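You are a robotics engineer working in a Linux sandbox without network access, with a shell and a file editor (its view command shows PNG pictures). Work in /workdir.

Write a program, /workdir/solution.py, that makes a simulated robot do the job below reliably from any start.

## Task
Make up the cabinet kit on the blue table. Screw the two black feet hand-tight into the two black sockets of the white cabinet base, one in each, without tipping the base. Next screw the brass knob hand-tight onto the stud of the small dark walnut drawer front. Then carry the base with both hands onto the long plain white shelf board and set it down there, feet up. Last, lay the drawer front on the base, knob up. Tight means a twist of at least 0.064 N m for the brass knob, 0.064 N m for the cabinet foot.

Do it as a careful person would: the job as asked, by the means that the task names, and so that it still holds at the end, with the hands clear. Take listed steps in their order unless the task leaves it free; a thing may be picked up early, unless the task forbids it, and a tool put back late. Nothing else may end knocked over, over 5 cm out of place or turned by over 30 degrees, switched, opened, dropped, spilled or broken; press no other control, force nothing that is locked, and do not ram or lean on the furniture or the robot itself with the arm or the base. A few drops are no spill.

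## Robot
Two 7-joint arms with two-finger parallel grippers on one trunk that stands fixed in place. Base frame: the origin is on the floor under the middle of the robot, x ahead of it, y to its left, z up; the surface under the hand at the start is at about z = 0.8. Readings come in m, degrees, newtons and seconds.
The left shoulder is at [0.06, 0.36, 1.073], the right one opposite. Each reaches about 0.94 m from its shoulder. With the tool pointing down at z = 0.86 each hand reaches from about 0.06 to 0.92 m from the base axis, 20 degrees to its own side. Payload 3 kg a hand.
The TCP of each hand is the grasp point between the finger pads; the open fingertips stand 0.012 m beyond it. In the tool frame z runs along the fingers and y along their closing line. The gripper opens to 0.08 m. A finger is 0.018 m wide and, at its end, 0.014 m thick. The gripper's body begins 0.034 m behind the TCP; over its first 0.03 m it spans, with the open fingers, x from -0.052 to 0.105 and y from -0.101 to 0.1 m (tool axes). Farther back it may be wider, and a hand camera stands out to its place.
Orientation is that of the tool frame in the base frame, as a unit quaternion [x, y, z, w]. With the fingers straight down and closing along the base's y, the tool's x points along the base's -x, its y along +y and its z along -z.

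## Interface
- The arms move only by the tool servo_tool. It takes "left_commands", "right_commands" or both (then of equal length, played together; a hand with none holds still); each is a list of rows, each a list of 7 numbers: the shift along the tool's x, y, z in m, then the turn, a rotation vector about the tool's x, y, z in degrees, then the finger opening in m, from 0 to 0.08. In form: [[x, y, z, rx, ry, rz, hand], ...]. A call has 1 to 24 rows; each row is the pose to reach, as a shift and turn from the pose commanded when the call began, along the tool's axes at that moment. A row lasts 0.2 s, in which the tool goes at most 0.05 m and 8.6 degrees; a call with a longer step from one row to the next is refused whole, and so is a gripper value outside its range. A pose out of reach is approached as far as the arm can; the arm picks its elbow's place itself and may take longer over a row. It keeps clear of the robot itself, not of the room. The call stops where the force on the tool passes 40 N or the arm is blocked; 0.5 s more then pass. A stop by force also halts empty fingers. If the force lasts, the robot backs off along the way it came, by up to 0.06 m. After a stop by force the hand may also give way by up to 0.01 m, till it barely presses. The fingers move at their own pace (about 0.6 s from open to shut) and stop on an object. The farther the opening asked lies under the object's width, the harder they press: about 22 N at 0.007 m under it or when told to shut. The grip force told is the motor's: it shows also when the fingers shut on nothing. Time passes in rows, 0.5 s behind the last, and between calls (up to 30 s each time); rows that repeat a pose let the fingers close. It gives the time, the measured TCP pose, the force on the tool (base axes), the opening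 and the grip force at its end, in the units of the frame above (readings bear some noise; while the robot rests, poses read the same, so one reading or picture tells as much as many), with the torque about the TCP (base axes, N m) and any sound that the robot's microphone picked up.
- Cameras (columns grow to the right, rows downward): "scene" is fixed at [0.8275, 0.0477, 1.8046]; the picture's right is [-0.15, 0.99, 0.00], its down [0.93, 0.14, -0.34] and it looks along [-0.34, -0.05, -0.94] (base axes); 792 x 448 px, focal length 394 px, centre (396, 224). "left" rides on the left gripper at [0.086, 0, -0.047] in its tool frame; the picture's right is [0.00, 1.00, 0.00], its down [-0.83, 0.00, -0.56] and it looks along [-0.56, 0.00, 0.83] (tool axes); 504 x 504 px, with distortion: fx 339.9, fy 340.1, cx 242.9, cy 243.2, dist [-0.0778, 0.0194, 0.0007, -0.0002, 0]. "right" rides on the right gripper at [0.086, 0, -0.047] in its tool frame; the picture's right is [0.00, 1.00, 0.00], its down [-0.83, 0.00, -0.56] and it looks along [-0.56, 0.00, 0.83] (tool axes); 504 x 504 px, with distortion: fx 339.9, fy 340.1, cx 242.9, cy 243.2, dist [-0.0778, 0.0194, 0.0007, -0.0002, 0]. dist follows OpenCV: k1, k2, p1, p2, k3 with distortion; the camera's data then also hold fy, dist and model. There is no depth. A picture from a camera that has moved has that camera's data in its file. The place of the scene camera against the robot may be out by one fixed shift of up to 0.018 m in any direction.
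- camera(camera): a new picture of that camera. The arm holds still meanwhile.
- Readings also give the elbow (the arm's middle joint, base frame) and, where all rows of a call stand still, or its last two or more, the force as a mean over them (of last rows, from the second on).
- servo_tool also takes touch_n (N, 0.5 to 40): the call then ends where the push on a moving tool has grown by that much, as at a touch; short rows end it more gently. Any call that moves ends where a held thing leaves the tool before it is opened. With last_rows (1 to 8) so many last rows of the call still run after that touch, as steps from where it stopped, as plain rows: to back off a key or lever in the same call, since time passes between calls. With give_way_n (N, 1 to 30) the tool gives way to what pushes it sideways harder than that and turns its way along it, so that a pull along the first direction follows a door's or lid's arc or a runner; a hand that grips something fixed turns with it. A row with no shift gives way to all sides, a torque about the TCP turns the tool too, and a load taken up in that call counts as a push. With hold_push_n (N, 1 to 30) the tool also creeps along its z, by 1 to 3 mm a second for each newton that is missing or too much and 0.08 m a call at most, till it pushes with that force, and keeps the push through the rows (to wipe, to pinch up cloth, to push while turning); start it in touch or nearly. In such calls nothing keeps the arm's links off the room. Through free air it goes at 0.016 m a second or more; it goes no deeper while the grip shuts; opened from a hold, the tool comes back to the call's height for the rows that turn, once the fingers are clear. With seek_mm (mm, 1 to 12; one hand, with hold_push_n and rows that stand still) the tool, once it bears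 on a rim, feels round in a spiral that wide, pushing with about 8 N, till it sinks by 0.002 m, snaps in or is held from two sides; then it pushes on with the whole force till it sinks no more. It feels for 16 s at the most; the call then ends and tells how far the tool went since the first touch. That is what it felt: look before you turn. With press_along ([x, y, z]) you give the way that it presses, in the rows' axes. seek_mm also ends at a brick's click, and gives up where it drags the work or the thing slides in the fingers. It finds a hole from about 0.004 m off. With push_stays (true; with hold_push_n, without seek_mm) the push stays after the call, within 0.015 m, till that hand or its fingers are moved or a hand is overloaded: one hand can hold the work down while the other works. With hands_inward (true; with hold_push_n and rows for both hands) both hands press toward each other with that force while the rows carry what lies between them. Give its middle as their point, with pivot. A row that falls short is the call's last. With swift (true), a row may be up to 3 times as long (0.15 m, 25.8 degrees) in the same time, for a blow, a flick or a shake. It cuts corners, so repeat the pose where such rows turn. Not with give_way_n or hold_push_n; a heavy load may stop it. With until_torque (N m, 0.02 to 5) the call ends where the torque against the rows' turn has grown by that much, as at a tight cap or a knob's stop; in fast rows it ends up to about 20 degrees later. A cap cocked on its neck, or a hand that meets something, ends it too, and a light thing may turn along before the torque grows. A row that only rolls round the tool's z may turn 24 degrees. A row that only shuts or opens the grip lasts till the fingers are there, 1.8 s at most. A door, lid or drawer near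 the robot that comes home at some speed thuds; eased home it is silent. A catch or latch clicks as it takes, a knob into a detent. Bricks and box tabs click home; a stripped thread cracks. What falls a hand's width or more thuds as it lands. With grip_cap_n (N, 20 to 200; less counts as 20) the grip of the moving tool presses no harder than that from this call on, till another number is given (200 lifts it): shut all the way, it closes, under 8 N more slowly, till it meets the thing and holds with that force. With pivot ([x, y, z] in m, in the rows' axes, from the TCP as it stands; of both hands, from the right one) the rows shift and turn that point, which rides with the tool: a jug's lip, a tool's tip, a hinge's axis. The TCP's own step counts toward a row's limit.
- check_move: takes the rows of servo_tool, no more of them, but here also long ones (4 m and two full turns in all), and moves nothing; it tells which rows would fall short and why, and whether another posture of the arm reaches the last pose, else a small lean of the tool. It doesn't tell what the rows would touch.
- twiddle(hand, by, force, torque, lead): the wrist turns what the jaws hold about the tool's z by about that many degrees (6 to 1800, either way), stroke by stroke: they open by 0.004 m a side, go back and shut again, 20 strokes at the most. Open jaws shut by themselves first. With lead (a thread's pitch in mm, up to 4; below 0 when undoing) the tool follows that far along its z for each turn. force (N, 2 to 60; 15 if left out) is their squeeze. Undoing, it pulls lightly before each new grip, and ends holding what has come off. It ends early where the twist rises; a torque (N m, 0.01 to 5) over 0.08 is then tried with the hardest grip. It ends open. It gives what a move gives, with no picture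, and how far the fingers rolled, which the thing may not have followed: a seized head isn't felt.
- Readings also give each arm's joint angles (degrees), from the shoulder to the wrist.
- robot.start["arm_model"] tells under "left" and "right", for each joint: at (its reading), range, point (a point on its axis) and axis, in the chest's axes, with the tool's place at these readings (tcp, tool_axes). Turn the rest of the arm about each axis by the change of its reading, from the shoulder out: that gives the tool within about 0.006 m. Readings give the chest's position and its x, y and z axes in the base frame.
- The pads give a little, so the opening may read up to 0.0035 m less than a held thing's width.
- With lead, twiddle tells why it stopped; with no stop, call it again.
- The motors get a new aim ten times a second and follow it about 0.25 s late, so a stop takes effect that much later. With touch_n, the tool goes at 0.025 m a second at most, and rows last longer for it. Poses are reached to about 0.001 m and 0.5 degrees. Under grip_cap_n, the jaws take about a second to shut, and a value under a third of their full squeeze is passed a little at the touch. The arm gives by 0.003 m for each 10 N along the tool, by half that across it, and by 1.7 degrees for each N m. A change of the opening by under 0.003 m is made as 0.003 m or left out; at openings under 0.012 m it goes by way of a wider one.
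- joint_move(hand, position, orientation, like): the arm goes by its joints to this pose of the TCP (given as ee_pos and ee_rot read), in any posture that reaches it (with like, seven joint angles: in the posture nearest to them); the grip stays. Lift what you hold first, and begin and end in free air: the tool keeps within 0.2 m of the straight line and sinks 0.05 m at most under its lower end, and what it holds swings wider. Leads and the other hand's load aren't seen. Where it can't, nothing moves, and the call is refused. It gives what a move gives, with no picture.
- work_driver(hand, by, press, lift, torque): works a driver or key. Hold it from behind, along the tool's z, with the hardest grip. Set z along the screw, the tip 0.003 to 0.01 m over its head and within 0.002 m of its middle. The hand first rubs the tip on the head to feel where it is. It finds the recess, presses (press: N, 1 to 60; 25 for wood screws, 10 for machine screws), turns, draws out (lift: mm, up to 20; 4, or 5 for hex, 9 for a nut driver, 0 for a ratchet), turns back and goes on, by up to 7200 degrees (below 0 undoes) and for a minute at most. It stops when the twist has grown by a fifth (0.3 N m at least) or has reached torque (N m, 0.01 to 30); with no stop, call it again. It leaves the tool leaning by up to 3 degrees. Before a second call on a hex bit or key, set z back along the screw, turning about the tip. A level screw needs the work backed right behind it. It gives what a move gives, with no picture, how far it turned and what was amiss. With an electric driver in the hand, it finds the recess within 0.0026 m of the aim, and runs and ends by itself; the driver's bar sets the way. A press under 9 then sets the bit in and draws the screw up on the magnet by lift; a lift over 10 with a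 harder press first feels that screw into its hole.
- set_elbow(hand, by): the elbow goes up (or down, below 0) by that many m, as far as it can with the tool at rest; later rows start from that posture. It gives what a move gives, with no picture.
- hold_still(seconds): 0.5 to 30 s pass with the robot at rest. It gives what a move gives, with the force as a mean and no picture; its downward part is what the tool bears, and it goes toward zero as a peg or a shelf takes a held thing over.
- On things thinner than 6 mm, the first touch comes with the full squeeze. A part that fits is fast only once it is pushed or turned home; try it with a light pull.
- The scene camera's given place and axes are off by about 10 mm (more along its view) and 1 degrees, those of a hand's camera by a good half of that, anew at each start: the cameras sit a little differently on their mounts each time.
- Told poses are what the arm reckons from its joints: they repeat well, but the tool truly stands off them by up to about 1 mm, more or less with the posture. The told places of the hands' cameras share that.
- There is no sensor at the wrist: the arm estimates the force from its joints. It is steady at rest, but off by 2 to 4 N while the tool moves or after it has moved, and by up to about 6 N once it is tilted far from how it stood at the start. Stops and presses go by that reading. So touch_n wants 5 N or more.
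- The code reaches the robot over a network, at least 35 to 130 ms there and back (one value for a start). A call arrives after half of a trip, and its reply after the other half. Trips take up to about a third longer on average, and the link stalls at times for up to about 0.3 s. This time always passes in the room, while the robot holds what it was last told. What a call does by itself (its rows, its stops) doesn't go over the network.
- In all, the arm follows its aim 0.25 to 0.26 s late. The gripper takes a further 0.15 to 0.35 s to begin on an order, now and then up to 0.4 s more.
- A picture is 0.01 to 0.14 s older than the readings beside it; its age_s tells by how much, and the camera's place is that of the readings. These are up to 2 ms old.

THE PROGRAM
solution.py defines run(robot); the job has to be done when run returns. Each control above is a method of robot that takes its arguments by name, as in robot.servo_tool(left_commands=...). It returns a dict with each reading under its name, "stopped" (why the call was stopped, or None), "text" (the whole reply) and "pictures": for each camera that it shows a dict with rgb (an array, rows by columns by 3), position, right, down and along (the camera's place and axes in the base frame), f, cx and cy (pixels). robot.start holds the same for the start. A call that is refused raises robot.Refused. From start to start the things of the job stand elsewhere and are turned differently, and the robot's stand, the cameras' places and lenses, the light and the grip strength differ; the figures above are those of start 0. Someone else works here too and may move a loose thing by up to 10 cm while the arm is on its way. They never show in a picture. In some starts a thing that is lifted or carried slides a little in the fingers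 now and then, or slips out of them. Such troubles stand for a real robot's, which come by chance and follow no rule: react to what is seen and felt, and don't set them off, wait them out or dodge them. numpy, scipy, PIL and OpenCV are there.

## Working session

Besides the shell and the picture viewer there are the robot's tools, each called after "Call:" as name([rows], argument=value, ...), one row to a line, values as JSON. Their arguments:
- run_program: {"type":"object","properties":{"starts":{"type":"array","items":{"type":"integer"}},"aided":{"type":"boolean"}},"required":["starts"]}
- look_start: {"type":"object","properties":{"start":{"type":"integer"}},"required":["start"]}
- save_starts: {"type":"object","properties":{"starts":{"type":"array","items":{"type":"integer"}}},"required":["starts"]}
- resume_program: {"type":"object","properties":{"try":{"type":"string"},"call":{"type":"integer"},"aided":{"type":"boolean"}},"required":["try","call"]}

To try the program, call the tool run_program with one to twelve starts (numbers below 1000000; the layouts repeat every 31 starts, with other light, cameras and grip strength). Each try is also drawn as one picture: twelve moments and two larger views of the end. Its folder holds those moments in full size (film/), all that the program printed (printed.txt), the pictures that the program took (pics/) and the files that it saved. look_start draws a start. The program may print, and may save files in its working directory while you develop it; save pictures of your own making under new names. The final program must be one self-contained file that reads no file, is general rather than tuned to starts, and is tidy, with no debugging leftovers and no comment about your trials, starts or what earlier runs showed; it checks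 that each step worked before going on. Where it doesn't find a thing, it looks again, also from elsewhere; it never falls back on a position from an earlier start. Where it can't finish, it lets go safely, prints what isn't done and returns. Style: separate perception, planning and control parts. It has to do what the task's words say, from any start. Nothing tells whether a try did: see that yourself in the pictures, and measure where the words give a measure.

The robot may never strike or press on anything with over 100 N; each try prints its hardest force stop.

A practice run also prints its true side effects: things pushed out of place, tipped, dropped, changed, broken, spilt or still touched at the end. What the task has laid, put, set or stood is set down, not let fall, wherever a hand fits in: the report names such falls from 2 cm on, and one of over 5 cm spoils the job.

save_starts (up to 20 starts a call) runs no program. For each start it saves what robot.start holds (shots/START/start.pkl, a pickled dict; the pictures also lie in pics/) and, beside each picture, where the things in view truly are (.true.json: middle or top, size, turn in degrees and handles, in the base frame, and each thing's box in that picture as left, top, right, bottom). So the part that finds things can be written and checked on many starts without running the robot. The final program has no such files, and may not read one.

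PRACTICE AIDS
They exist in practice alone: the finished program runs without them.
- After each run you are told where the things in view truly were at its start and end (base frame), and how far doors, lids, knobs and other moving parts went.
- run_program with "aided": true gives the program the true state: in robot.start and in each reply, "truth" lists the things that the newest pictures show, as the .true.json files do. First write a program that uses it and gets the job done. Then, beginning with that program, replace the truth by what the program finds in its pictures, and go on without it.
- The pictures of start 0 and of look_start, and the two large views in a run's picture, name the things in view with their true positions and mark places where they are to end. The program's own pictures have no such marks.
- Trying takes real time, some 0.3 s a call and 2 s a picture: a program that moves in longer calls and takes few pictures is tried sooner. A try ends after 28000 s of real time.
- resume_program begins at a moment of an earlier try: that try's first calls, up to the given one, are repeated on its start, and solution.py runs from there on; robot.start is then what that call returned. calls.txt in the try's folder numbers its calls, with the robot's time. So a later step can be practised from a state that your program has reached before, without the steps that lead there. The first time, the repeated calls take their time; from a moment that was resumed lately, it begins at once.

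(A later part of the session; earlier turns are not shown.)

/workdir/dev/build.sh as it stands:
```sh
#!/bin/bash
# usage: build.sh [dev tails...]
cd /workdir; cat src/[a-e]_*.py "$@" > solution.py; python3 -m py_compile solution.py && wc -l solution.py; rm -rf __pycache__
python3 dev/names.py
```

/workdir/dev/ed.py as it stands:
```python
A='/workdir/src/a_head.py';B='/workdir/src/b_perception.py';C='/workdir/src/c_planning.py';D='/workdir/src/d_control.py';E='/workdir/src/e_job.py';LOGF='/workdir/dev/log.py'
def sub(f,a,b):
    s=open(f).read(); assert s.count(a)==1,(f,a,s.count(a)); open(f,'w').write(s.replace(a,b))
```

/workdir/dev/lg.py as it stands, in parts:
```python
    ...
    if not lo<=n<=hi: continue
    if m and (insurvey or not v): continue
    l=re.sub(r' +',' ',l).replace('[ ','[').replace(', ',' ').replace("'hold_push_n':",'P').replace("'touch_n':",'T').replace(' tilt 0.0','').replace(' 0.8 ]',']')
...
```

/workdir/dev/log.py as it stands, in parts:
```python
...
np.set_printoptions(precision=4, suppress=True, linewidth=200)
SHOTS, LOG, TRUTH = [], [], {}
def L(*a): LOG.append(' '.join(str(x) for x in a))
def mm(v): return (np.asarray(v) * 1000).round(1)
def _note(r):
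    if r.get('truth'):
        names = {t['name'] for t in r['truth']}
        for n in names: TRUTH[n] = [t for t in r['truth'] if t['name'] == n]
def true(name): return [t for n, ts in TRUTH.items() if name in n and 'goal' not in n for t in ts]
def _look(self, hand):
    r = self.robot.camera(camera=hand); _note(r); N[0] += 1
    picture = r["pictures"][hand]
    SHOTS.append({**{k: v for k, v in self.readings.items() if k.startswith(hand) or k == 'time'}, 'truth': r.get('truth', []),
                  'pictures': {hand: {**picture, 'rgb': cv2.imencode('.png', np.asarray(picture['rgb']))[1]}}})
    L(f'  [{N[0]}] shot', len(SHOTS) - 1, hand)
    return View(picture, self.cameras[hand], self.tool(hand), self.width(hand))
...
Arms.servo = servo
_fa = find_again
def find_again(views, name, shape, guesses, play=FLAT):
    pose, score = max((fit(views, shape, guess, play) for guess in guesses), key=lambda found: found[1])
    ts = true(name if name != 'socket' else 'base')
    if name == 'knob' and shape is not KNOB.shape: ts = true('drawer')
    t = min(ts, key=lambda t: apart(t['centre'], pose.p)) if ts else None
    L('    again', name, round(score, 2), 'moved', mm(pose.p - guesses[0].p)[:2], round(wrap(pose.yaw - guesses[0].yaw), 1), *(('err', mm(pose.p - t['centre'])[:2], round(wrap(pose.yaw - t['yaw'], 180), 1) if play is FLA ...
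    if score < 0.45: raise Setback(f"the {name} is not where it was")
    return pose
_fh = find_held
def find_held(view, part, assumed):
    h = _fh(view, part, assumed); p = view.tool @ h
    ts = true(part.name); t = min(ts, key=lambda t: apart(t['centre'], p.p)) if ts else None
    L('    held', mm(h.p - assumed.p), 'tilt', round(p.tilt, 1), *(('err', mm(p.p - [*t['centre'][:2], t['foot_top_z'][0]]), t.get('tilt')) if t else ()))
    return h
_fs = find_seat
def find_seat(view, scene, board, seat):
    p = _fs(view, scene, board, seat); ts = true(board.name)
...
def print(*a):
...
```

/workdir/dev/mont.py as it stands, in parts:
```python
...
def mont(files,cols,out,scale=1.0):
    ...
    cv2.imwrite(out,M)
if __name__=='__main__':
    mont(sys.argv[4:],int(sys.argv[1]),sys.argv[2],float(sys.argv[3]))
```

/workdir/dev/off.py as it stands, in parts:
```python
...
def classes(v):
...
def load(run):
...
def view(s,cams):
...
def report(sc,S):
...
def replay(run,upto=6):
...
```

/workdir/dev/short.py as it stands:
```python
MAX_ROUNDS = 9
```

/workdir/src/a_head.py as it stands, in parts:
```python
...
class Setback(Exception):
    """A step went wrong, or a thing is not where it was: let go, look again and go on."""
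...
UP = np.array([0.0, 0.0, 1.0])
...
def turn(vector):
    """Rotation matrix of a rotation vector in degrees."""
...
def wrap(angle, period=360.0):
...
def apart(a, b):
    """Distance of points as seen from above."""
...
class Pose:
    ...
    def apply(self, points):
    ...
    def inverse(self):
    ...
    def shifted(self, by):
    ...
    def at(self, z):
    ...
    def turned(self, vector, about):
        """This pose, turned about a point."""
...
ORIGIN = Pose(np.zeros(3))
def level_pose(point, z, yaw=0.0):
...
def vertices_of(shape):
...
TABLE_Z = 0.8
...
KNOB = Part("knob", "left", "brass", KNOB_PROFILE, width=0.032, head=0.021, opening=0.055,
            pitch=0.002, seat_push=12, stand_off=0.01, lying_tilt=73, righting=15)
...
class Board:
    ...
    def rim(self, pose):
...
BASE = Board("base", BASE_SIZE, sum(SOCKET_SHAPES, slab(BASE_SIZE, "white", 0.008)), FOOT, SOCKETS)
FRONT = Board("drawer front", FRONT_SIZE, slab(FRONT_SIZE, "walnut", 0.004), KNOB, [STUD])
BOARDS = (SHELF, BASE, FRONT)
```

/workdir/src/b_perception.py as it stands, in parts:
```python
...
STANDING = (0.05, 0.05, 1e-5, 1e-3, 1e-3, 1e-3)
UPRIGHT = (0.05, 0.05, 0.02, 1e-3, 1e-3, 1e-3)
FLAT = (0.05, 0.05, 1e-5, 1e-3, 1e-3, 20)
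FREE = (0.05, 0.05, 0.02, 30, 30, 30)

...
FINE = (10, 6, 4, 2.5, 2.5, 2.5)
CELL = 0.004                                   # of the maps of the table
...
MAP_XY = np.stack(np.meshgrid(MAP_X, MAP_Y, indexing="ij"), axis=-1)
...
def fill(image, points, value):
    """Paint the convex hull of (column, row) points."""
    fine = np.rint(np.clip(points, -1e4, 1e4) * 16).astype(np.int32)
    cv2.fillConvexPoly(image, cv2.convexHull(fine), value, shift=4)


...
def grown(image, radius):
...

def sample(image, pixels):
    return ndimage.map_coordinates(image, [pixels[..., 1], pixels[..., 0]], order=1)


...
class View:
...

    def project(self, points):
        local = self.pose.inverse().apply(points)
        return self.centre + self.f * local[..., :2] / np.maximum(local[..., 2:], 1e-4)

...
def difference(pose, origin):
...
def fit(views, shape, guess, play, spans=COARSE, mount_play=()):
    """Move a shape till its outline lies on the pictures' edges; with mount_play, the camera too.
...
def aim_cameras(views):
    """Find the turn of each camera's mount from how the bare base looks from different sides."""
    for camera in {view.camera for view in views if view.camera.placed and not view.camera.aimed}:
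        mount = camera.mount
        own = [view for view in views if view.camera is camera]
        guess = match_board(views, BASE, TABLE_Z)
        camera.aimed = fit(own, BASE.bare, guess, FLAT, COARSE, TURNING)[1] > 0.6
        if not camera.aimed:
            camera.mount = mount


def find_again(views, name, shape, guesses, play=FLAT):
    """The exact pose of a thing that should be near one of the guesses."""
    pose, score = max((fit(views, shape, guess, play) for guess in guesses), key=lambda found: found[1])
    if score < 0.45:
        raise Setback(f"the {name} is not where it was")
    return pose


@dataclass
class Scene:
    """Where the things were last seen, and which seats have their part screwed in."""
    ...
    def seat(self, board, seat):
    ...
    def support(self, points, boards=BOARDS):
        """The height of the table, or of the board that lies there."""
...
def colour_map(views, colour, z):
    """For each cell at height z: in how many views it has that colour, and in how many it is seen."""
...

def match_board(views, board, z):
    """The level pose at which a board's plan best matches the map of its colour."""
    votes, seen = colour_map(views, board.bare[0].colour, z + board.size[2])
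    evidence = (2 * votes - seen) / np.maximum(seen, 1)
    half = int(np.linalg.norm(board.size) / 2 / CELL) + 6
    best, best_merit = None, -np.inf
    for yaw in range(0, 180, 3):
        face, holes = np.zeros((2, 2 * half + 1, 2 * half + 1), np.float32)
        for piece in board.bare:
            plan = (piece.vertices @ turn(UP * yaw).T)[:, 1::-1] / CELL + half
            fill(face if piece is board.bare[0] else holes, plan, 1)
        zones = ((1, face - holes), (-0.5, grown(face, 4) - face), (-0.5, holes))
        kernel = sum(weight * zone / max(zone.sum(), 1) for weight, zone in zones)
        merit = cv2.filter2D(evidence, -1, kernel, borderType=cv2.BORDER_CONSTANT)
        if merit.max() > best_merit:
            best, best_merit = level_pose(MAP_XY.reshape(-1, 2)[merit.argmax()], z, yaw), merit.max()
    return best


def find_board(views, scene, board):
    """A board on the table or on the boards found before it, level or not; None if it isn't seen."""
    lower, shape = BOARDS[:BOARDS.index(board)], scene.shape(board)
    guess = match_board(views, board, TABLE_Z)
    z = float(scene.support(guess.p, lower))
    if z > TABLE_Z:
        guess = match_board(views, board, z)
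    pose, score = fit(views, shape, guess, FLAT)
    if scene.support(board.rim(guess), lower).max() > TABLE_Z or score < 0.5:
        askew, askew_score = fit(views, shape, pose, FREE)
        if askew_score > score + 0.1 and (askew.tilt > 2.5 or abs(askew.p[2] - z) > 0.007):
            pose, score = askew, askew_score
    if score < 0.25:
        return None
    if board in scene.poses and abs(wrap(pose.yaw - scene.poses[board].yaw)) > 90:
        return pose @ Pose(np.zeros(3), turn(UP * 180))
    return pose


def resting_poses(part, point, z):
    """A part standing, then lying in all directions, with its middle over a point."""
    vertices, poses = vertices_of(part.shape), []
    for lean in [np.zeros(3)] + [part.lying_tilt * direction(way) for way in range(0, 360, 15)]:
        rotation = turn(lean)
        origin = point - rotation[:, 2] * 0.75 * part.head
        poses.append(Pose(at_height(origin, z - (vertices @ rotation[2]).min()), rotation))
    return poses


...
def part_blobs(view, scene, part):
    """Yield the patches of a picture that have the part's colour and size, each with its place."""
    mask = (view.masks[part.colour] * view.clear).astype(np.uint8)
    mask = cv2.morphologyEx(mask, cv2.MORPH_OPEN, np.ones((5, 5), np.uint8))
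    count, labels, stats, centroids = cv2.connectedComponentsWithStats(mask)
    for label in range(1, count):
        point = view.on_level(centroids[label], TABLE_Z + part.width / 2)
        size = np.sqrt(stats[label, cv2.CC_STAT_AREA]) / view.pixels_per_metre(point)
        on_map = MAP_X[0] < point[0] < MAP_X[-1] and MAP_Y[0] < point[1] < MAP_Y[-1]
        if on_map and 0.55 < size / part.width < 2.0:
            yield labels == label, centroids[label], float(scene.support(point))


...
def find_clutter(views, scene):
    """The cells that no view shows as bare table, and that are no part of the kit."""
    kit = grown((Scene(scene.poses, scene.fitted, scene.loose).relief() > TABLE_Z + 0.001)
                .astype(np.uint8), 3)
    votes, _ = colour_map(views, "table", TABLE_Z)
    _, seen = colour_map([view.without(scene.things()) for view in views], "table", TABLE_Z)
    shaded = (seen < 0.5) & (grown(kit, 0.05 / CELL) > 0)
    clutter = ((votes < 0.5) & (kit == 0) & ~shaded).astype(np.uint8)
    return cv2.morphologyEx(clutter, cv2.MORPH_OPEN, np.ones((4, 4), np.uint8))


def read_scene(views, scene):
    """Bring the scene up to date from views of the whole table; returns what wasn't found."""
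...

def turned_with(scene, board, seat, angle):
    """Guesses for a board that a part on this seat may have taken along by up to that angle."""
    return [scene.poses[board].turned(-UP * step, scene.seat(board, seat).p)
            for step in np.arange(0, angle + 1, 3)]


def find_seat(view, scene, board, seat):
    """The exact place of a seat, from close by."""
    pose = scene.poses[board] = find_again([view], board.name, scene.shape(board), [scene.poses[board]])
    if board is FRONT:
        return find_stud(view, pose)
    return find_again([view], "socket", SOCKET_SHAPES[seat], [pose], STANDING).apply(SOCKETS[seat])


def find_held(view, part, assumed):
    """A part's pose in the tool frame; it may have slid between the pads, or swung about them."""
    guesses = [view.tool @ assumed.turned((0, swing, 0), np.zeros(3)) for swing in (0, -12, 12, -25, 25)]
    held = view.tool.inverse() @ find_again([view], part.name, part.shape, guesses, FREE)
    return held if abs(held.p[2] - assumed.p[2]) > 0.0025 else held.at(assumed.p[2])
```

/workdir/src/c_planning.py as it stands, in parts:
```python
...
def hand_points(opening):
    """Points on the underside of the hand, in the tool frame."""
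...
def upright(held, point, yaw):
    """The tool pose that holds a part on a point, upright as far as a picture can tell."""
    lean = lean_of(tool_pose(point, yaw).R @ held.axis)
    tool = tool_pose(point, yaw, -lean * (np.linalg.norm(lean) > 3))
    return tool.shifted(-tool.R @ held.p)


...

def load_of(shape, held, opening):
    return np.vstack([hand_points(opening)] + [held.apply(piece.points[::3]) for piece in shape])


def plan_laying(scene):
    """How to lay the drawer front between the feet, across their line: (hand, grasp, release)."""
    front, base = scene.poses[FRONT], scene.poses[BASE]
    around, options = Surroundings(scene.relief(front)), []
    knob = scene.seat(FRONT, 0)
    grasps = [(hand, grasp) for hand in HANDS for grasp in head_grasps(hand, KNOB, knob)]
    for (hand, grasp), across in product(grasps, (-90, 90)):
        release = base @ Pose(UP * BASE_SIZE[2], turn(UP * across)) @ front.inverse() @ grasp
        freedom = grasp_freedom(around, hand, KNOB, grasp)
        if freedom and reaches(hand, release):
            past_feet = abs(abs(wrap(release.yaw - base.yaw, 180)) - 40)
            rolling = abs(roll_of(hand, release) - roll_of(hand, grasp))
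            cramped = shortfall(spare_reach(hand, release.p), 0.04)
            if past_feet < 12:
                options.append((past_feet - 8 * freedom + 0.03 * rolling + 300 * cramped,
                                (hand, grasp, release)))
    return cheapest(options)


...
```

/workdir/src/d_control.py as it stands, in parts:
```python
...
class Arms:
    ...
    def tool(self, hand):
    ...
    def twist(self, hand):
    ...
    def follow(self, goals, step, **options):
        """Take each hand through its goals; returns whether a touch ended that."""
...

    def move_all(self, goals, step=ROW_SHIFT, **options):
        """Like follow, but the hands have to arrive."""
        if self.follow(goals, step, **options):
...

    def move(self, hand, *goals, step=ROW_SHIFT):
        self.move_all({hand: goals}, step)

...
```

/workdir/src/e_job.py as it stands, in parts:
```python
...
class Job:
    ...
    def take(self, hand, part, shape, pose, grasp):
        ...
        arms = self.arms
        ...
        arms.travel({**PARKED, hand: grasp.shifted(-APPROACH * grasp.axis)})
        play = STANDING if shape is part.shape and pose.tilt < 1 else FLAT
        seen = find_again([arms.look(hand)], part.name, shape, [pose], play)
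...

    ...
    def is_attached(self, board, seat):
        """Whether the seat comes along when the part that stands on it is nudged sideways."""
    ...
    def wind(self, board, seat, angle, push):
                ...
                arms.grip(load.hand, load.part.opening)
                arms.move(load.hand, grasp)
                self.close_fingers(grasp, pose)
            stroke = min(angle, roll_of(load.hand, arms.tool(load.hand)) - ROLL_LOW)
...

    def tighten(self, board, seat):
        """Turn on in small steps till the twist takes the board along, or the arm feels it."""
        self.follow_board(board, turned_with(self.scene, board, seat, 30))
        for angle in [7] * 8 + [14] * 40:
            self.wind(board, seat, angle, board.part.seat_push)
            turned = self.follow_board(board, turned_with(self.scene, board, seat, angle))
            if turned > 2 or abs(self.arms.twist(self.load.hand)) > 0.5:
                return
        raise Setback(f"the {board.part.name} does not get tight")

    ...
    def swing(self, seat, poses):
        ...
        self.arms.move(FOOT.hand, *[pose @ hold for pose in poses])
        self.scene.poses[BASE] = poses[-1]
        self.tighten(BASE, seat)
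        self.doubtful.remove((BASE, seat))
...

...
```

```bash
cd /workdir/dev && cat > t15.py <<'EOF'
import re,sys
for r in sys.argv[1:]:
    rows=[]
    for l in open(f'/workdir/runs/{r}/log.txt'):
        m=re.match(r"  \[(\d+)\] t \S+ (\d+) (\{.*?\})? ?([lr]) \[\S+ \S+ ([\d.]+)\].*?F \[\S+ \S+ ([-\d.]+)\].*?w ([\d.]+)",l)
        if m and 'span' not in l: rows.append((int(m[1]),int(m[2]),'hold' in (m[3] or ''),float(m[5]),float(m[6]),float(m[7])))
    for i in range(2,len(rows)-3):
        if rows[i][2] and not rows[i+1][2]: print(*[f"[{x[0]}]n{x[1]}{'P'*x[2]} {x[3]} F{x[4]} w{x[5]:.3f} |" for x in rows[i-1:i+4]])
EOF
python3 t15.py 020_start0 020_start2
```

```text
[27]n11 0.908 F1.9 w0.055 | [28]n20P 0.9068 F-0.5 w0.055 | [29]n1 0.9068 F-0.5 w0.080 | [30]n3 0.9615 F-0.9 w0.080 | [31]n18 1.2201 F1.7 w0.080 |
[91]n3P 0.9033 F4.1 w0.055 | [93]n3P 0.9032 F2.9 w0.055 | [95]n1 0.901 F0.1 w0.080 | [96]n24 0.9019 F2.1 w0.080 | [97]n14 0.9029 F1.5 w0.080 |
[133]n3P 0.9008 F3.4 w0.056 | [135]n3P 0.9003 F5.0 w0.056 | [137]n1 0.9002 F1.3 w0.080 | [138]n3 0.9538 F-0.2 w0.080 | [139]n13 1.2188 F0.8 w0.080 |
[153]n4 0.9026 F3.4 w0.055 | [155]n3P 0.9026 F5.9 w0.055 | [157]n1 0.9025 F1.4 w0.080 | [158]n3 0.9561 F-0.3 w0.080 | [159]n24 1.2199 F0.2 w0.080 |
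[178]n20P 0.9052 F3.9 w0.056 | [179]n20P 0.9042 F4.2 w0.056 | [180]n1 0.9026 F1.0 w0.080 | [181]n24 0.9032 F0.0 w0.080 | [182]n15 0.903 F-0.6 w0.080 |
[186]n9P 0.9011 F5.7 w0.056 | [188]n3P 0.901 F5.6 w0.056 | [190]n1 0.9009 F1.4 w0.080 | [191]n3 0.9539 F0.1 w0.080 | [192]n13 1.2198 F-0.2 w0.080 |
[211]n20P 0.842 F3.9 w0.031 | [212]n20P 0.8411 F4.6 w0.031 | [213]n1 0.8397 F3.4 w0.055 | [214]n24 0.8403 F0.0 w0.055 | [215]n15 0.8398 F-0.4 w0.055 |
[221]n3P 0.8386 F13.7 w0.031 | [223]n3P 0.8386 F12.0 w0.031 | [225]n1 0.8385 F0.5 w0.055 | [226]n3 0.8867 F-0.1 w0.055 | [227]n24 1.1654 F0.5 w0.080 |
[21]n20P 0.9165 F7.0 w0.055 | [22]n20P 0.9154 F3.8 w0.055 | [23]n1 0.9153 F-0.5 w0.080 | [24]n24 0.9059 F-2.2 w0.080 | [25]n17 0.9024 F0.0 w0.080 |
[31]n3P 0.9001 F6.4 w0.056 | [33]n3P 0.8999 F4.6 w0.056 | [35]n1 0.8999 F0.0 w0.080 | [36]n3 0.9508 F-2.3 w0.080 | [37]n12 1.2208 F-0.7 w0.080 |
[51]n4 0.9025 F-3.9 w0.056 | [53]n3P 0.9003 F5.3 w0.056 | [55]n1 0.8998 F-1.2 w0.080 | [56]n3 0.9483 F-1.8 w0.080 | [57]n24 1.2196 F-2.2 w0.080 |
[76]n20P 0.9047 F5.7 w0.056 | [77]n20P 0.903 F5.8 w0.056 | [78]n1 0.903 F1.3 w0.080 | [79]n24 0.9015 F-0.9 w0.080 | [80]n15 0.9024 F1.6 w0.080 |
[86]n3P 0.9004 F5.4 w0.056 | [88]n3P 0.9006 F3.8 w0.056 | [90]n1 0.9005 F-0.9 w0.080 | [91]n3 0.9518 F-2.0 w0.080 | [92]n14 1.2201 F0.3 w0.080 |
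[105]n3P 0.8316 F8.5 w0.000 | [106]n7P 0.8315 F11.1 w0.000 | [107]n15 1.2136 F-0.3 w0.080 | [108]n3 1.2202 F-1.8 w0.080 | [111]n7 1.1595 F0.1 w0.080 |
[127]n20P 0.8407 F5.1 w0.031 | [128]n20P 0.84 F5.3 w0.031 | [129]n1 0.8399 F-0.4 w0.055 | [130]n24 0.8362 F-0.2 w0.055 | [131]n15 0.8408 F-0.3 w0.055 |
[139]n3P 0.8387 F10.4 w0.031 | [141]n3P 0.8382 F10.3 w0.031 | [143]n1 0.8382 F1.0 w0.054 | [144]n3 0.886 F-0.3 w0.054 | [145]n24 1.1599 F-1.6 w0.080 |
```

```bash
cd /workdir/dev && cat >> ed.py <<'EOF'
def block(f,start,end,new):
    s=open(f).read(); i=s.index(start); j=s.index(end,i) if end else len(s); open(f,'w').write(s[:i]+new+s[j:])
EOF
python3 - <<'EOF'
from ed import *
block(B,'def match_board','def resting_poses','''def match_board(views, board, z):
    """The level pose at which a board's plan best matches the maps of its colours."""
    evidence = {}
    for piece in board.bare:
        votes, seen = colour_map(views, piece.colour, z + piece.vertices[:, 2].max())
        evidence[piece.colour] = (2 * votes - seen) / np.maximum(seen, 1)
    half = int(np.linalg.norm(board.size) / 2 / CELL) + 6
    best, best_merit = None, -np.inf
    for yaw in range(0, 180, 3):
        merit = 0
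        for piece in board.bare:
            inside = np.zeros((2 * half + 1, 2 * half + 1), np.float32)
            fill(inside, (piece.vertices @ turn(UP * yaw).T)[:, 1::-1] / CELL + half, 1)
            around = grown(inside, 4) - inside
            kernel = inside / inside.sum() - 0.5 * around / around.sum()
            merit = merit + cv2.filter2D(evidence[piece.colour], -1, kernel, borderType=cv2.BORDER_CONSTANT)
        if merit.max() > best_merit:
            best, best_merit = level_pose(MAP_XY.reshape(-1, 2)[merit.argmax()], z, yaw), merit.max()
    return best


def find_board(views, scene, board):
    """A board on the table or on the boards found before it, level or not; None if it isn't seen."""
    lower, shape, last = BOARDS[:BOARDS.index(board)], scene.shape(board), scene.poses.get(board)
    guess = match_board(views, board, TABLE_Z)
    z = float(scene.support(guess.p, lower))
    if z > TABLE_Z:
        guess = match_board(views, board, z)
    guesses = [guess, guess.turned(UP * 180, guess.p), last] if last else [guess]
    fits = [fit(views, shape, level_pose(pose.p, scene.support(pose.p, lower), pose.yaw), FLAT)
            for pose in guesses]
    pose, score = max(fits, key=lambda found: found[1] + 0.08 * (found[0].R[:, 0] @ guesses[-1].R[:, 0] > 0))
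    if scene.support(board.rim(pose), lower).max() > TABLE_Z or score < 0.5:
        askew, askew_score = fit(views, shape, pose, FREE)
        if askew_score > score + 0.1 and (askew.tilt > 2.5 or abs(askew.p[2] - pose.p[2]) > 0.007):
            pose, score = askew, askew_score
    return pose if score > 0.3 else None


''')
block(B,'def find_again','@dataclass\nclass Scene','''def find_again(views, name, shape, guesses, play=LEVEL):
    """The exact pose of a thing that should be near one of the guesses; unless FREE, at their height."""
    pose, score = max((fit(views, shape, guess, play) for guess in guesses), key=lambda found: found[1])
    if score < 0.4 or (play is not FREE and abs(pose.p[2] - guesses[0].p[2]) > 0.008):
        raise Setback(f"the {name} is not where it was")
    return pose if play is FREE else pose.at(guesses[0].p[2])


''')
sub(B,"FREE = (","LEVEL = (0.05, 0.05, 0.001, 1e-3, 1e-3, 20)\nSWINGING = (0.05, 0.05, 1e-5, 30, 30, 1e-3)\nFREE = (")
block(B,"    held = view.tool.inverse() @ find_again",None,'''    pose = find_again([view], part.name, part.shape, guesses, FREE)
    if abs(pose.p[2] - guesses[0].p[2]) < 0.003:
        pose, _ = fit([view], part.shape, pose.at(guesses[0].p[2]), SWINGING, FINE)
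    return view.tool.inverse() @ pose
''')
sub(C,"(np.linalg.norm(lean) > 3)","(np.linalg.norm(lean) > 1.2)")
block(C,"def load_of","def plan_laying",'''def load_of(shape, held, opening):
    """Points on the undersides of the hand and of what it holds, in the tool frame."""
    undersides = [piece.points[::3] * [1, 1, 0] + UP * piece.vertices[:, 2].min() for piece in shape]
    return np.vstack([hand_points(opening), held.apply(np.vstack(undersides))])


''')
sub(E,"play = STANDING if shape is part.shape and pose.tilt < 1 else FLAT","play = UPRIGHT if shape is part.shape and pose.tilt < 1 else LEVEL")
sub(E,"                arms.move(load.hand, grasp)\n","                arms.move(load.hand, tool.shifted(UP * 0.007), grasp.shifted(UP * 0.004), grasp)\n")
sub(E,'''            if turned > 2 or abs(self.arms.twist(self.load.hand)) > 0.5:
                return
        raise Setback''','''            if turned > 2.5 or self.arms.twist(self.load.hand) > 0.55:
                return
        if not self.is_attached(board, seat):
            raise Setback''')
sub(E,"        self.scene.poses[BASE] = poses[-1]\n","        self.scene.poses[BASE] = poses[-1]\n")
sub(E,"turned_with(self.scene, board, seat, 30))","turned_with(self.scene, board, seat, -21, 21))")
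sub(E,"turned_with(self.scene, board, seat, angle))","turned_with(self.scene, board, seat, 0, angle))")
block(B,"def turned_with","def find_seat",'''def turned_with(scene, board, seat, least, most):
    """Guesses for a board that has turned clockwise about a seat, by an angle in this range."""
    return [scene.poses[board].turned(-UP * angle, scene.seat(board, seat).p)
            for angle in np.arange(least, most + 1, 3.5)]


''')
block(D,"    def move_all","    def move(self",'''    def is_at(self, hand, goal):
        miss = difference(self.tool(hand), goal)
        return np.linalg.norm(miss[:3]) < 0.004 and np.linalg.norm(miss[3:]) < 2.5

    def move_all(self, goals, step=ROW_SHIFT, **options):
        """Like follow, but the hands have to arrive."""
        for _ in range(2):
            if self.follow(goals, step, **options):
                raise Setback("a hand met something on its way")
            if all(self.is_at(hand, own[-1]) for hand, own in goals.items()):
                return
            goals = {hand: own[-1:] for hand, own in goals.items()}
        raise Setback("a hand fell short of its goal")

''')
block(LOGF,"_fa = find_again","_fh = find_held",'''_fa = find_again
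def find_again(views, name, shape, guesses, play=LEVEL):
    try: pose = _fa(views, name, shape, guesses, play)
    except Setback:
        pose, score = max((fit(views, shape, guess, play) for guess in guesses), key=lambda found: found[1])
        L('    AGAIN FAILED', name, round(score, 2), mm(pose.p - guesses[0].p)); raise
    q, score = fit(views, shape, pose, play, FINE)
    ts = true(name if name != 'socket' else 'base')
    if name == 'knob' and shape is not KNOB.shape: ts = true('drawer')
    t = min(ts, key=lambda t: apart(t['centre'], pose.p)) if ts and play is not FREE else None
    L('    again', name.split()[-1], round(score, 2), 'dz', mm(q.p - guesses[0].p)[2], *(('err', mm(pose.p - t['centre'])[:2], round(wrap(pose.yaw - t['yaw'], 180), 1) if play is LEVEL else '') if t else ()))
    return pose
_fb = Job.follow_board
def follow_board(self, board, guesses):
    a = _fb(self, board, guesses); L('    turned', round(a, 1), 'Tz', self.arms.twist(self.load.hand)); return a
Job.follow_board = follow_board
''')
sub(LOGF,"        for n in names: TRUTH[n] = [t for t in r['truth'] if t['name'] == n]\n","""        for n in names:
            new = [t for t in r['truth'] if t['name'] == n]
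            key = lambda t: (t.get('centre'), t.get('yaw'), t.get('tilt'))
            for t in new:
                if n.split()[-1] in ('base', 'front', 'foot', 'knob', 'shelf') and 'goal' not in n and key(t) not in SEEN:
                    L('      truth', n.split()[-1], *key(t)); SEEN.append(key(t))
            TRUTH[n] = new
""")
sub(LOGF,"SHOTS, LOG, TRUTH = [], [], {}","SHOTS, LOG, TRUTH, SEEN = [], [], {}, []")
sub('/workdir/dev/lg.py',"    if m and (insurvey","    if 'truth' in l and not v or l.startswith(('SETBACK','wind')) and not v: continue\n    if m and (insurvey")
EOF
cat > t16.py <<'EOF'
from off import *
# read_scene on all surveys of a run, following the log
import re
def surveys(run):
    out=[];cur=None
    for l in open(f'/workdir/runs/{run}/log.txt'):
        if l.startswith('survey'): cur=[]
        m=re.search(r'shot (\d+)',l)
        if m and cur is not None: cur.append(int(m[1]))
        if l.startswith('  scene'): out.append((list(cur),l.count('| foot'),l.count('| knob')))
        if l.startswith('PRINT'): cur=None
    return out
if __name__=='__main__':
  for run,first in (('020_start0',1),('020_start2',0)):
    S,c,sc=replay(run)
    for idx,nf,nk in surveys(run)[1:]:
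        sc.fitted[BASE]=[first,1-first][:2-nf]; sc.fitted[FRONT]=[0][:1-nk]
        V=[view(S[i],c) for i in idx]; t=time.time(); m=read_scene(V,sc); print(idx[0],[x.name for x in m],round(time.time()-t,1),[round(fit(V,sc.shape(b),p,FLAT)[1],2) for b,p in sc.poses.items()],round(fit(V,sc.shape(BASE),sc.poses[BASE].turned(UP*180,sc.poses[BASE].p),FLAT)[1],2),end=' '); report(Scene(sc.poses),[S[i] for i in idx])
EOF
python3 t16.py
```

```text
11 [] 4.8 [1.0, 0.93, 0.97] 0.93 shelf [ 0.8 -0.2] 0.5 z0.800 | base [ 1.  -0.8] -0.4 z0.800 | drawer front [ 0.4 -0.6] 0.1 z0.800
63 [] 4.3 [1.0, 0.98, 0.99] 0.72 shelf [ 0.6 -0.5] 0.4 z0.800 | base [ 0.7 -0.7] -0.2 z0.800 | drawer front [-0.  -0.7] 0.1 z0.800
72 [] 3.4 [1.0, 0.97, 0.99] 0.77 shelf [ 0.9 -0.3] 0.5 z0.800 | base [ 0.3 -0.9] 0.0 z0.800 | drawer front [ 0.3 -0.7] 0.1 z0.800
82 [] 3.0 [1.0, 0.99, 0.99] 0.99 shelf [ 0.6 -0.3] 0.5 z0.800 | base [ 0.7 -0.5] -0.5 z0.800 | drawer front [ 0.3 -0.8] 0.1 z0.800
93 [] 2.4 [1.0, 0.98, 0.98] 0.98 shelf [ 0.8 -0.2] 0.5 z0.800 | base [ 0.6 -0.5] -0.4 z0.800 | drawer front [ 0.6 -1.2] -0.1 z0.800
101 [] 3.0 [1.0, 0.89, 0.96] 0.89 shelf [ 0.9 -0.1] 0.5 z0.800 | base [ 0.7 -0.6] 0.2 z0.816 | drawer front [ 0.8 -1.2] -0.2 z0.800
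108 ['base'] 1.4 [1.0, 0.23, 0.0] 0.23 shelf [ 0.8 -0.3] 0.5 z0.800 | base [41.7 13.4] -1.8 z0.816 | drawer front [432.8 242.8] -3.2 z0.800
116 [] 3.2 [0.86, 0.84, 0.92] 0.41 shelf [ 0.7 -0.6] 0.5 z0.800 | base [0.4 1.7] 0.0 z0.815 | drawer front [1.  0.3] 0.3 z0.834
12 [] 3.1 [1.0, 0.98, 1.0] 0.71 shelf [1.2 1. ] 0.2 z0.800 | base [0.6 0.8] -0.6 z0.800 | drawer front [-0.8  0.7] 0.3 z0.800
21 [] 3.0 [1.0, 1.0, 1.0] 0.8 shelf [1.1 1. ] 0.2 z0.800 | base [0.5 1.2] 0.1 z0.800 | drawer front [-1.1  0.7] 0.3 z0.800
32 [] 2.9 [1.0, 1.0, 1.0] 1.0 shelf [0.9 1. ] 0.2 z0.800 | base [0.7 0.6] -0.1 z0.800 | drawer front [-0.7  0.7] 0.3 z0.800
39 [] 2.8 [1.0, 1.0, 0.99] 1.0 shelf [1.  0.9] 0.3 z0.800 | base [0.7 0.4] -0.1 z0.800 | drawer front [-0.7 -0.3] 0.2 z0.800
51 [] 2.2 [0.99, 0.99, 0.96] 0.99 shelf [1.  0.9] 0.2 z0.800 | base [0.7 0.4] -0.1 z0.800 | drawer front [0.2 0.1] 0.4 z0.800
59 [] 2.8 [1.0, 0.98, 0.96] 0.98 shelf [1.  0.9] 0.3 z0.800 | base [0.5 0.4] 0.3 z0.816 | drawer front [-0.   0.1] 0.3 z0.800
66 [] 2.9 [0.99, 0.93, 0.94] 0.93 shelf [1.3 0.6] -0.5 z0.800 | base [1.  0.3] -0.4 z0.816 | drawer front [-0.1  0.1] -0.2 z0.800
```

```bash
cd /workdir/dev && cat > t12.py <<'EOF'
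from off import *
S,c,sc=replay('020_start0'); ims=[]
V=[view(S[i],c) for i in range(108,114)]
for col,z in (('white',0.834),('black',0.83),('black',0.846),('black',0.92)):
    a,b=colour_map(V,col,z); e=(2*a-b)/np.maximum(b,1); ims.append(cv2.cvtColor(((e+1)*127).astype(np.uint8),cv2.COLOR_GRAY2BGR))
for z in (0.8,0.816): p=match_board(V,BASE,z); print(p.p,p.yaw)
ims+=[cv2.resize(classes(v),(310,310))[:245] for v in V[:4]]
mont(ims,4,'m.png',1)
EOF
python3 t12.py
```

```text
[ 1.02  -0.164  0.8  ] 92.99999999999999
[ 0.996 -0.168  0.816] 92.99999999999999
```

View /workdir/dev/m.png

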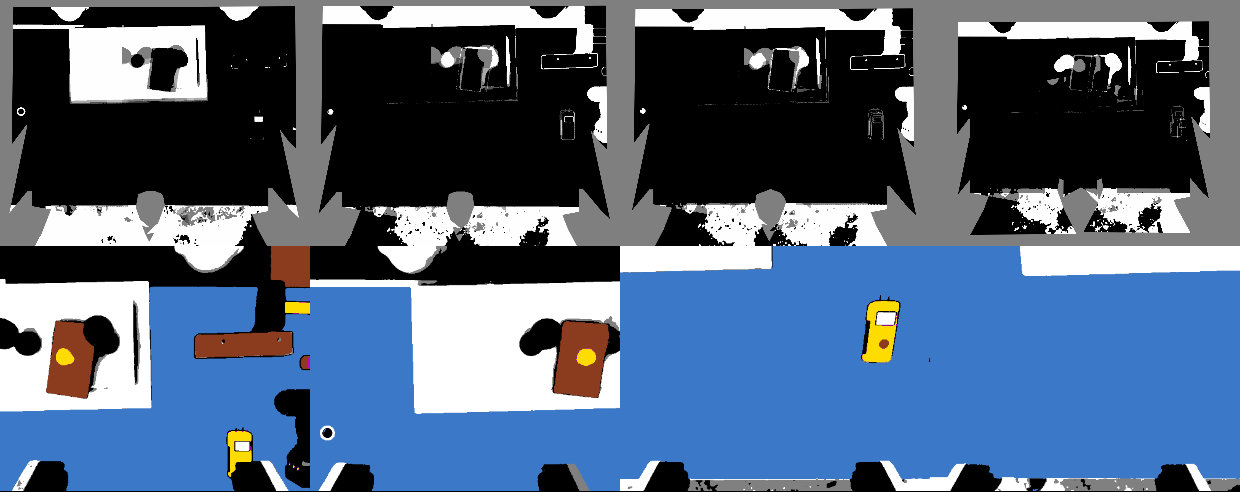

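```bash
cd /workdir/dev && python3 - <<'EOF'
from ed import *
block(B,'def match_board','    if scene.support(board.rim(pose), lower)','''def table_top(views):
    """The cells within the outline of the blue table."""
    blue = (colour_map(views, "table", TABLE_Z)[0] > 0.5).astype(np.uint8)
    cells = cv2.findNonZero(cv2.morphologyEx(blue, cv2.MORPH_OPEN, np.ones((9, 9), np.uint8)))
    top = np.zeros_like(blue)
    if cells is not None:
        fill(top, cells[:, 0], 1)
    return grown(top, 0.03 / CELL) > 0


def match_board(views, board, z):
    """Yield the level poses at which a board's plan matches the maps of its colours, the best first."""
    evidence, on_table = {}, table_top(views)
    for piece in board.bare:
        votes, seen = colour_map(views, piece.colour, z + piece.vertices[:, 2].max())
        evidence[piece.colour] = np.where(on_table, (2 * votes - seen) / np.maximum(seen, 1), -1)
    half = int(np.linalg.norm(board.size) / 2 / CELL) + 6
    yaws = np.arange(0, 180, 3)
    merits = np.zeros((len(yaws), *on_table.shape), np.float32)
    for (yaw, merit), piece in product(zip(yaws, merits), board.bare):
        inside = np.zeros((2 * half + 1, 2 * half + 1), np.float32)
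        fill(inside, (piece.vertices @ turn(UP * yaw).T)[:, 1::-1] / CELL + half, 1)
        around = grown(inside, 4) - inside
        merit += cv2.filter2D(evidence[piece.colour], -1, inside / inside.sum() - 0.5 * around / around.sum())
    for _ in range(3):
        k, *cell = np.unravel_index(merits.argmax(), merits.shape)
        yield level_pose(MAP_XY[tuple(cell)], z, yaws[k])
        alike = np.abs(wrap(yaws - yaws[k], 180)) < 20
        merits[alike[:, None, None] & (apart(MAP_XY, MAP_XY[tuple(cell)]) < 0.04)] = -np.inf


def find_board(views, scene, board):
    """A board on the table or on the boards found before it, level or not; None if it isn't seen.

    Where both ways round look alike, it is taken to lie the way that it last did.
    """
    lower, shape, last = BOARDS[:BOARDS.index(board)], scene.shape(board), scene.poses.get(board)
    guesses = list(match_board(views, board, TABLE_Z))
    z = float(scene.support(guesses[0].p, lower))
    if z > TABLE_Z:
        guesses = list(match_board(views, board, z))
    pose, score = best_fit(views, shape, [level_pose(guess.p, scene.support(guess.p, lower), guess.yaw)
                                          for guess in guesses + [last] if guess], FLAT)
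    if last:
        other = fit(views, shape, pose.turned(UP * 180, pose.p), FLAT)
        pose, score = max((pose, score), other, key=lambda found: found[1] + 0.08 * (
            abs(wrap(found[0].yaw - last.yaw)) < 90))
''')
sub(B,"guess = match_board(views, BASE, TABLE_Z)","guess = next(match_board(views, BASE, TABLE_Z))")
sub(B,"def find_again(",'''def best_fit(views, shape, guesses, play):
    return max((fit(views, shape, guess, play) for guess in guesses), key=lambda found: found[1])


def find_again(''')
sub(B,"    pose, score = max((fit(views, shape, guess, play) for guess in guesses), key=lambda found: found[1])\n","    pose, score = best_fit(views, shape, guesses, play)\n")
sub(B,"return pose if score > 0.3 else None","return pose if score > 0.45 else None")
EOF
python3 t16.py | cut -c1-170 | sed -n '1p;6,8p;15p'; cd ..; echo 'MAX_ROUNDS = 12' > dev/short.py; dev/build.sh dev/log.py dev/short.py
```

```text
11 [] 3.6 [1.0, 0.93, 0.97] 0.93 shelf [ 0.8 -0.2] 0.5 z0.800 | base [ 1.  -0.8] -0.4 z0.800 | drawer front [ 0.4 -0.6] 0.1 z0.800
101 [] 3.3 [1.0, 0.89, 0.96] 0.89 shelf [ 0.9 -0.1] 0.5 z0.800 | base [ 0.7 -0.6] 0.2 z0.816 | drawer front [ 0.8 -1.2] -0.2 z0.800
108 [] 3.4 [1.0, 0.5, 0.88] 0.5 shelf [ 0.8 -0.3] 0.5 z0.800 | base [ -77.7 -129.9] -65.7 z0.816 | drawer front [0.7 0.5] 0.3 z0.840
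116 [] 3.4 [0.86, 0.84, 0.92] 0.41 shelf [ 0.7 -0.6] 0.5 z0.800 | base [0.4 1.7] 0.0 z0.815 | drawer front [1.  0.3] 0.3 z0.834
66 [] 3.4 [0.99, 0.93, 0.94] 0.93 shelf [1.3 0.6] -0.5 z0.800 | base [1.  0.3] -0.4 z0.816 | drawer front [-0.1  0.1] -0.2 z0.800
1782 solution.py
undefined set() unused {'__post_init__', '__matmul__', '__init__'} long []
```

```bash
cd /workdir/dev && python3 - <<'EOF'
from ed import *
block(B,'def match_board','    for _ in range(3):','''def match_board(views, shape, z):
    """Yield the level poses at which a shape's plan matches the maps of its colours, the best first."""
    on_table, yaws = table_top(views), np.arange(0, 360, 4)
    half = int(apart(vertices_of(shape), ORIGIN.p).max() / CELL) + 6
    merits = np.zeros((len(yaws), *on_table.shape), np.float32)
    for piece in shape:
        votes, seen = colour_map(views, piece.colour, z + piece.vertices[:, 2].max())
        evidence = np.where(on_table, (2 * votes - seen) / np.maximum(seen, 1), -1)
        for yaw, merit in zip(yaws, merits):
            inside = np.zeros((2 * half + 1, 2 * half + 1), np.float32)
            fill(inside, (piece.vertices @ turn(UP * yaw).T)[:, 1::-1] / CELL + half, 1)
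            around = grown(inside, 4) - inside
            merit += cv2.filter2D(evidence, -1, inside / inside.sum() - 0.5 * around / around.sum())
''')
sub(B,"wrap(yaws - yaws[k], 180)","wrap(yaws - yaws[k], 180)")
sub(B,"next(match_board(views, BASE, TABLE_Z))","next(match_board(views, BASE.bare, TABLE_Z))")
sub(B,"    guesses = list(match_board(views, board, TABLE_Z))\n","""    landmarks = shape if board is BASE else board.bare
    if board is not FRONT:
        views = [view.without_colour("walnut") for view in views]
    guesses = list(match_board(views, landmarks, TABLE_Z))
""")
sub(B,"list(match_board(views, board, z))","list(match_board(views, landmarks, z))")
sub(B,"    def project(self",'''    def without_colour(self, colour):
        view = copy(self)
        view.clear = self.clear * (1 - grown(opened(self.masks[colour], 7), 5))
        return view

    def project(self''')
sub(B,"def sample(image",'''def opened(image, size):
    return cv2.morphologyEx(image.astype(np.uint8), cv2.MORPH_OPEN, np.ones((size, size), np.uint8))


def sample(image''')
sub(B,'''    blue = (colour_map(views, "table", TABLE_Z)[0] > 0.5).astype(np.uint8)
    cells = cv2.findNonZero(cv2.morphologyEx(blue, cv2.MORPH_OPEN, np.ones((9, 9), np.uint8)))
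    top = np.zeros_like(blue)
    if cells is not None:
        fill(top, cells[:, 0], 1)
''','''    top = opened(colour_map(views, "table", TABLE_Z)[0] > 0.5, 9)
    if top.any():
        fill(top, np.argwhere(top)[:, ::-1], 1)
''')
sub(B,'''    mask = (view.masks[part.colour] * view.clear).astype(np.uint8)
    mask = cv2.morphologyEx(mask, cv2.MORPH_OPEN, np.ones((5, 5), np.uint8))
''','''    mask = opened(view.masks[part.colour] * view.clear, 5)
''')
sub(B,'''    clutter = ((votes < 0.5) & (kit == 0) & ~shaded).astype(np.uint8)
    return cv2.morphologyEx(clutter, cv2.MORPH_OPEN, np.ones((4, 4), np.uint8))
''','''    return opened((votes < 0.5) & (kit == 0) & ~shaded, 4)
''')
sub(B,"fine = np.rint(np.clip(points, -1e4, 1e4) * 16).astype(np.int32)","fine = np.rint(np.clip(points, -1e4, 1e4) * 16).astype(np.int32, order=\"C\")")
sub(B,"score > 0.45 else None","score > 0.58 else None"); sub(B,"> TABLE_Z or score < 0.5:","> TABLE_Z or score < 0.7:")
EOF
python3 t16.py | cut -c1-170 | sed -n '2p;6,8p;15p'; cd ..; dev/build.sh dev/log.py dev/short.py
```

```text
63 [] 4.4 [1.0, 0.98, 0.99] 0.72 shelf [ 0.6 -0.5] 0.4 z0.800 | base [ 0.7 -0.7] -0.2 z0.800 | drawer front [-0.  -0.7] 0.1 z0.800
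101 [] 7.1 [1.0, 0.89, 0.96] 0.89 shelf [ 0.9 -0.1] 0.5 z0.800 | base [ 0.7 -0.6] 0.2 z0.816 | drawer front [ 0.8 -1.2] -0.2 z0.800
108 [] 7.0 [1.0, 0.81, 0.88] 0.81 shelf [ 0.8 -0.3] 0.5 z0.800 | base [ 0.8 -0.3] -0.4 z0.816 | drawer front [0.7 0.5] 0.3 z0.840
116 [] 6.4 [0.86, 0.84, 0.92] 0.41 shelf [ 0.7 -0.6] 0.5 z0.800 | base [0.4 1.7] 0.0 z0.815 | drawer front [1.  0.3] 0.3 z0.834
66 [] 9.0 [0.99, 0.93, 0.94] 0.93 shelf [1.3 0.6] -0.5 z0.800 | base [1.  0.3] -0.4 z0.816 | drawer front [-0.1  0.1] -0.2 z0.800
1789 solution.py
undefined set() unused {'__init__', '__post_init__', '__matmul__'} long []
```

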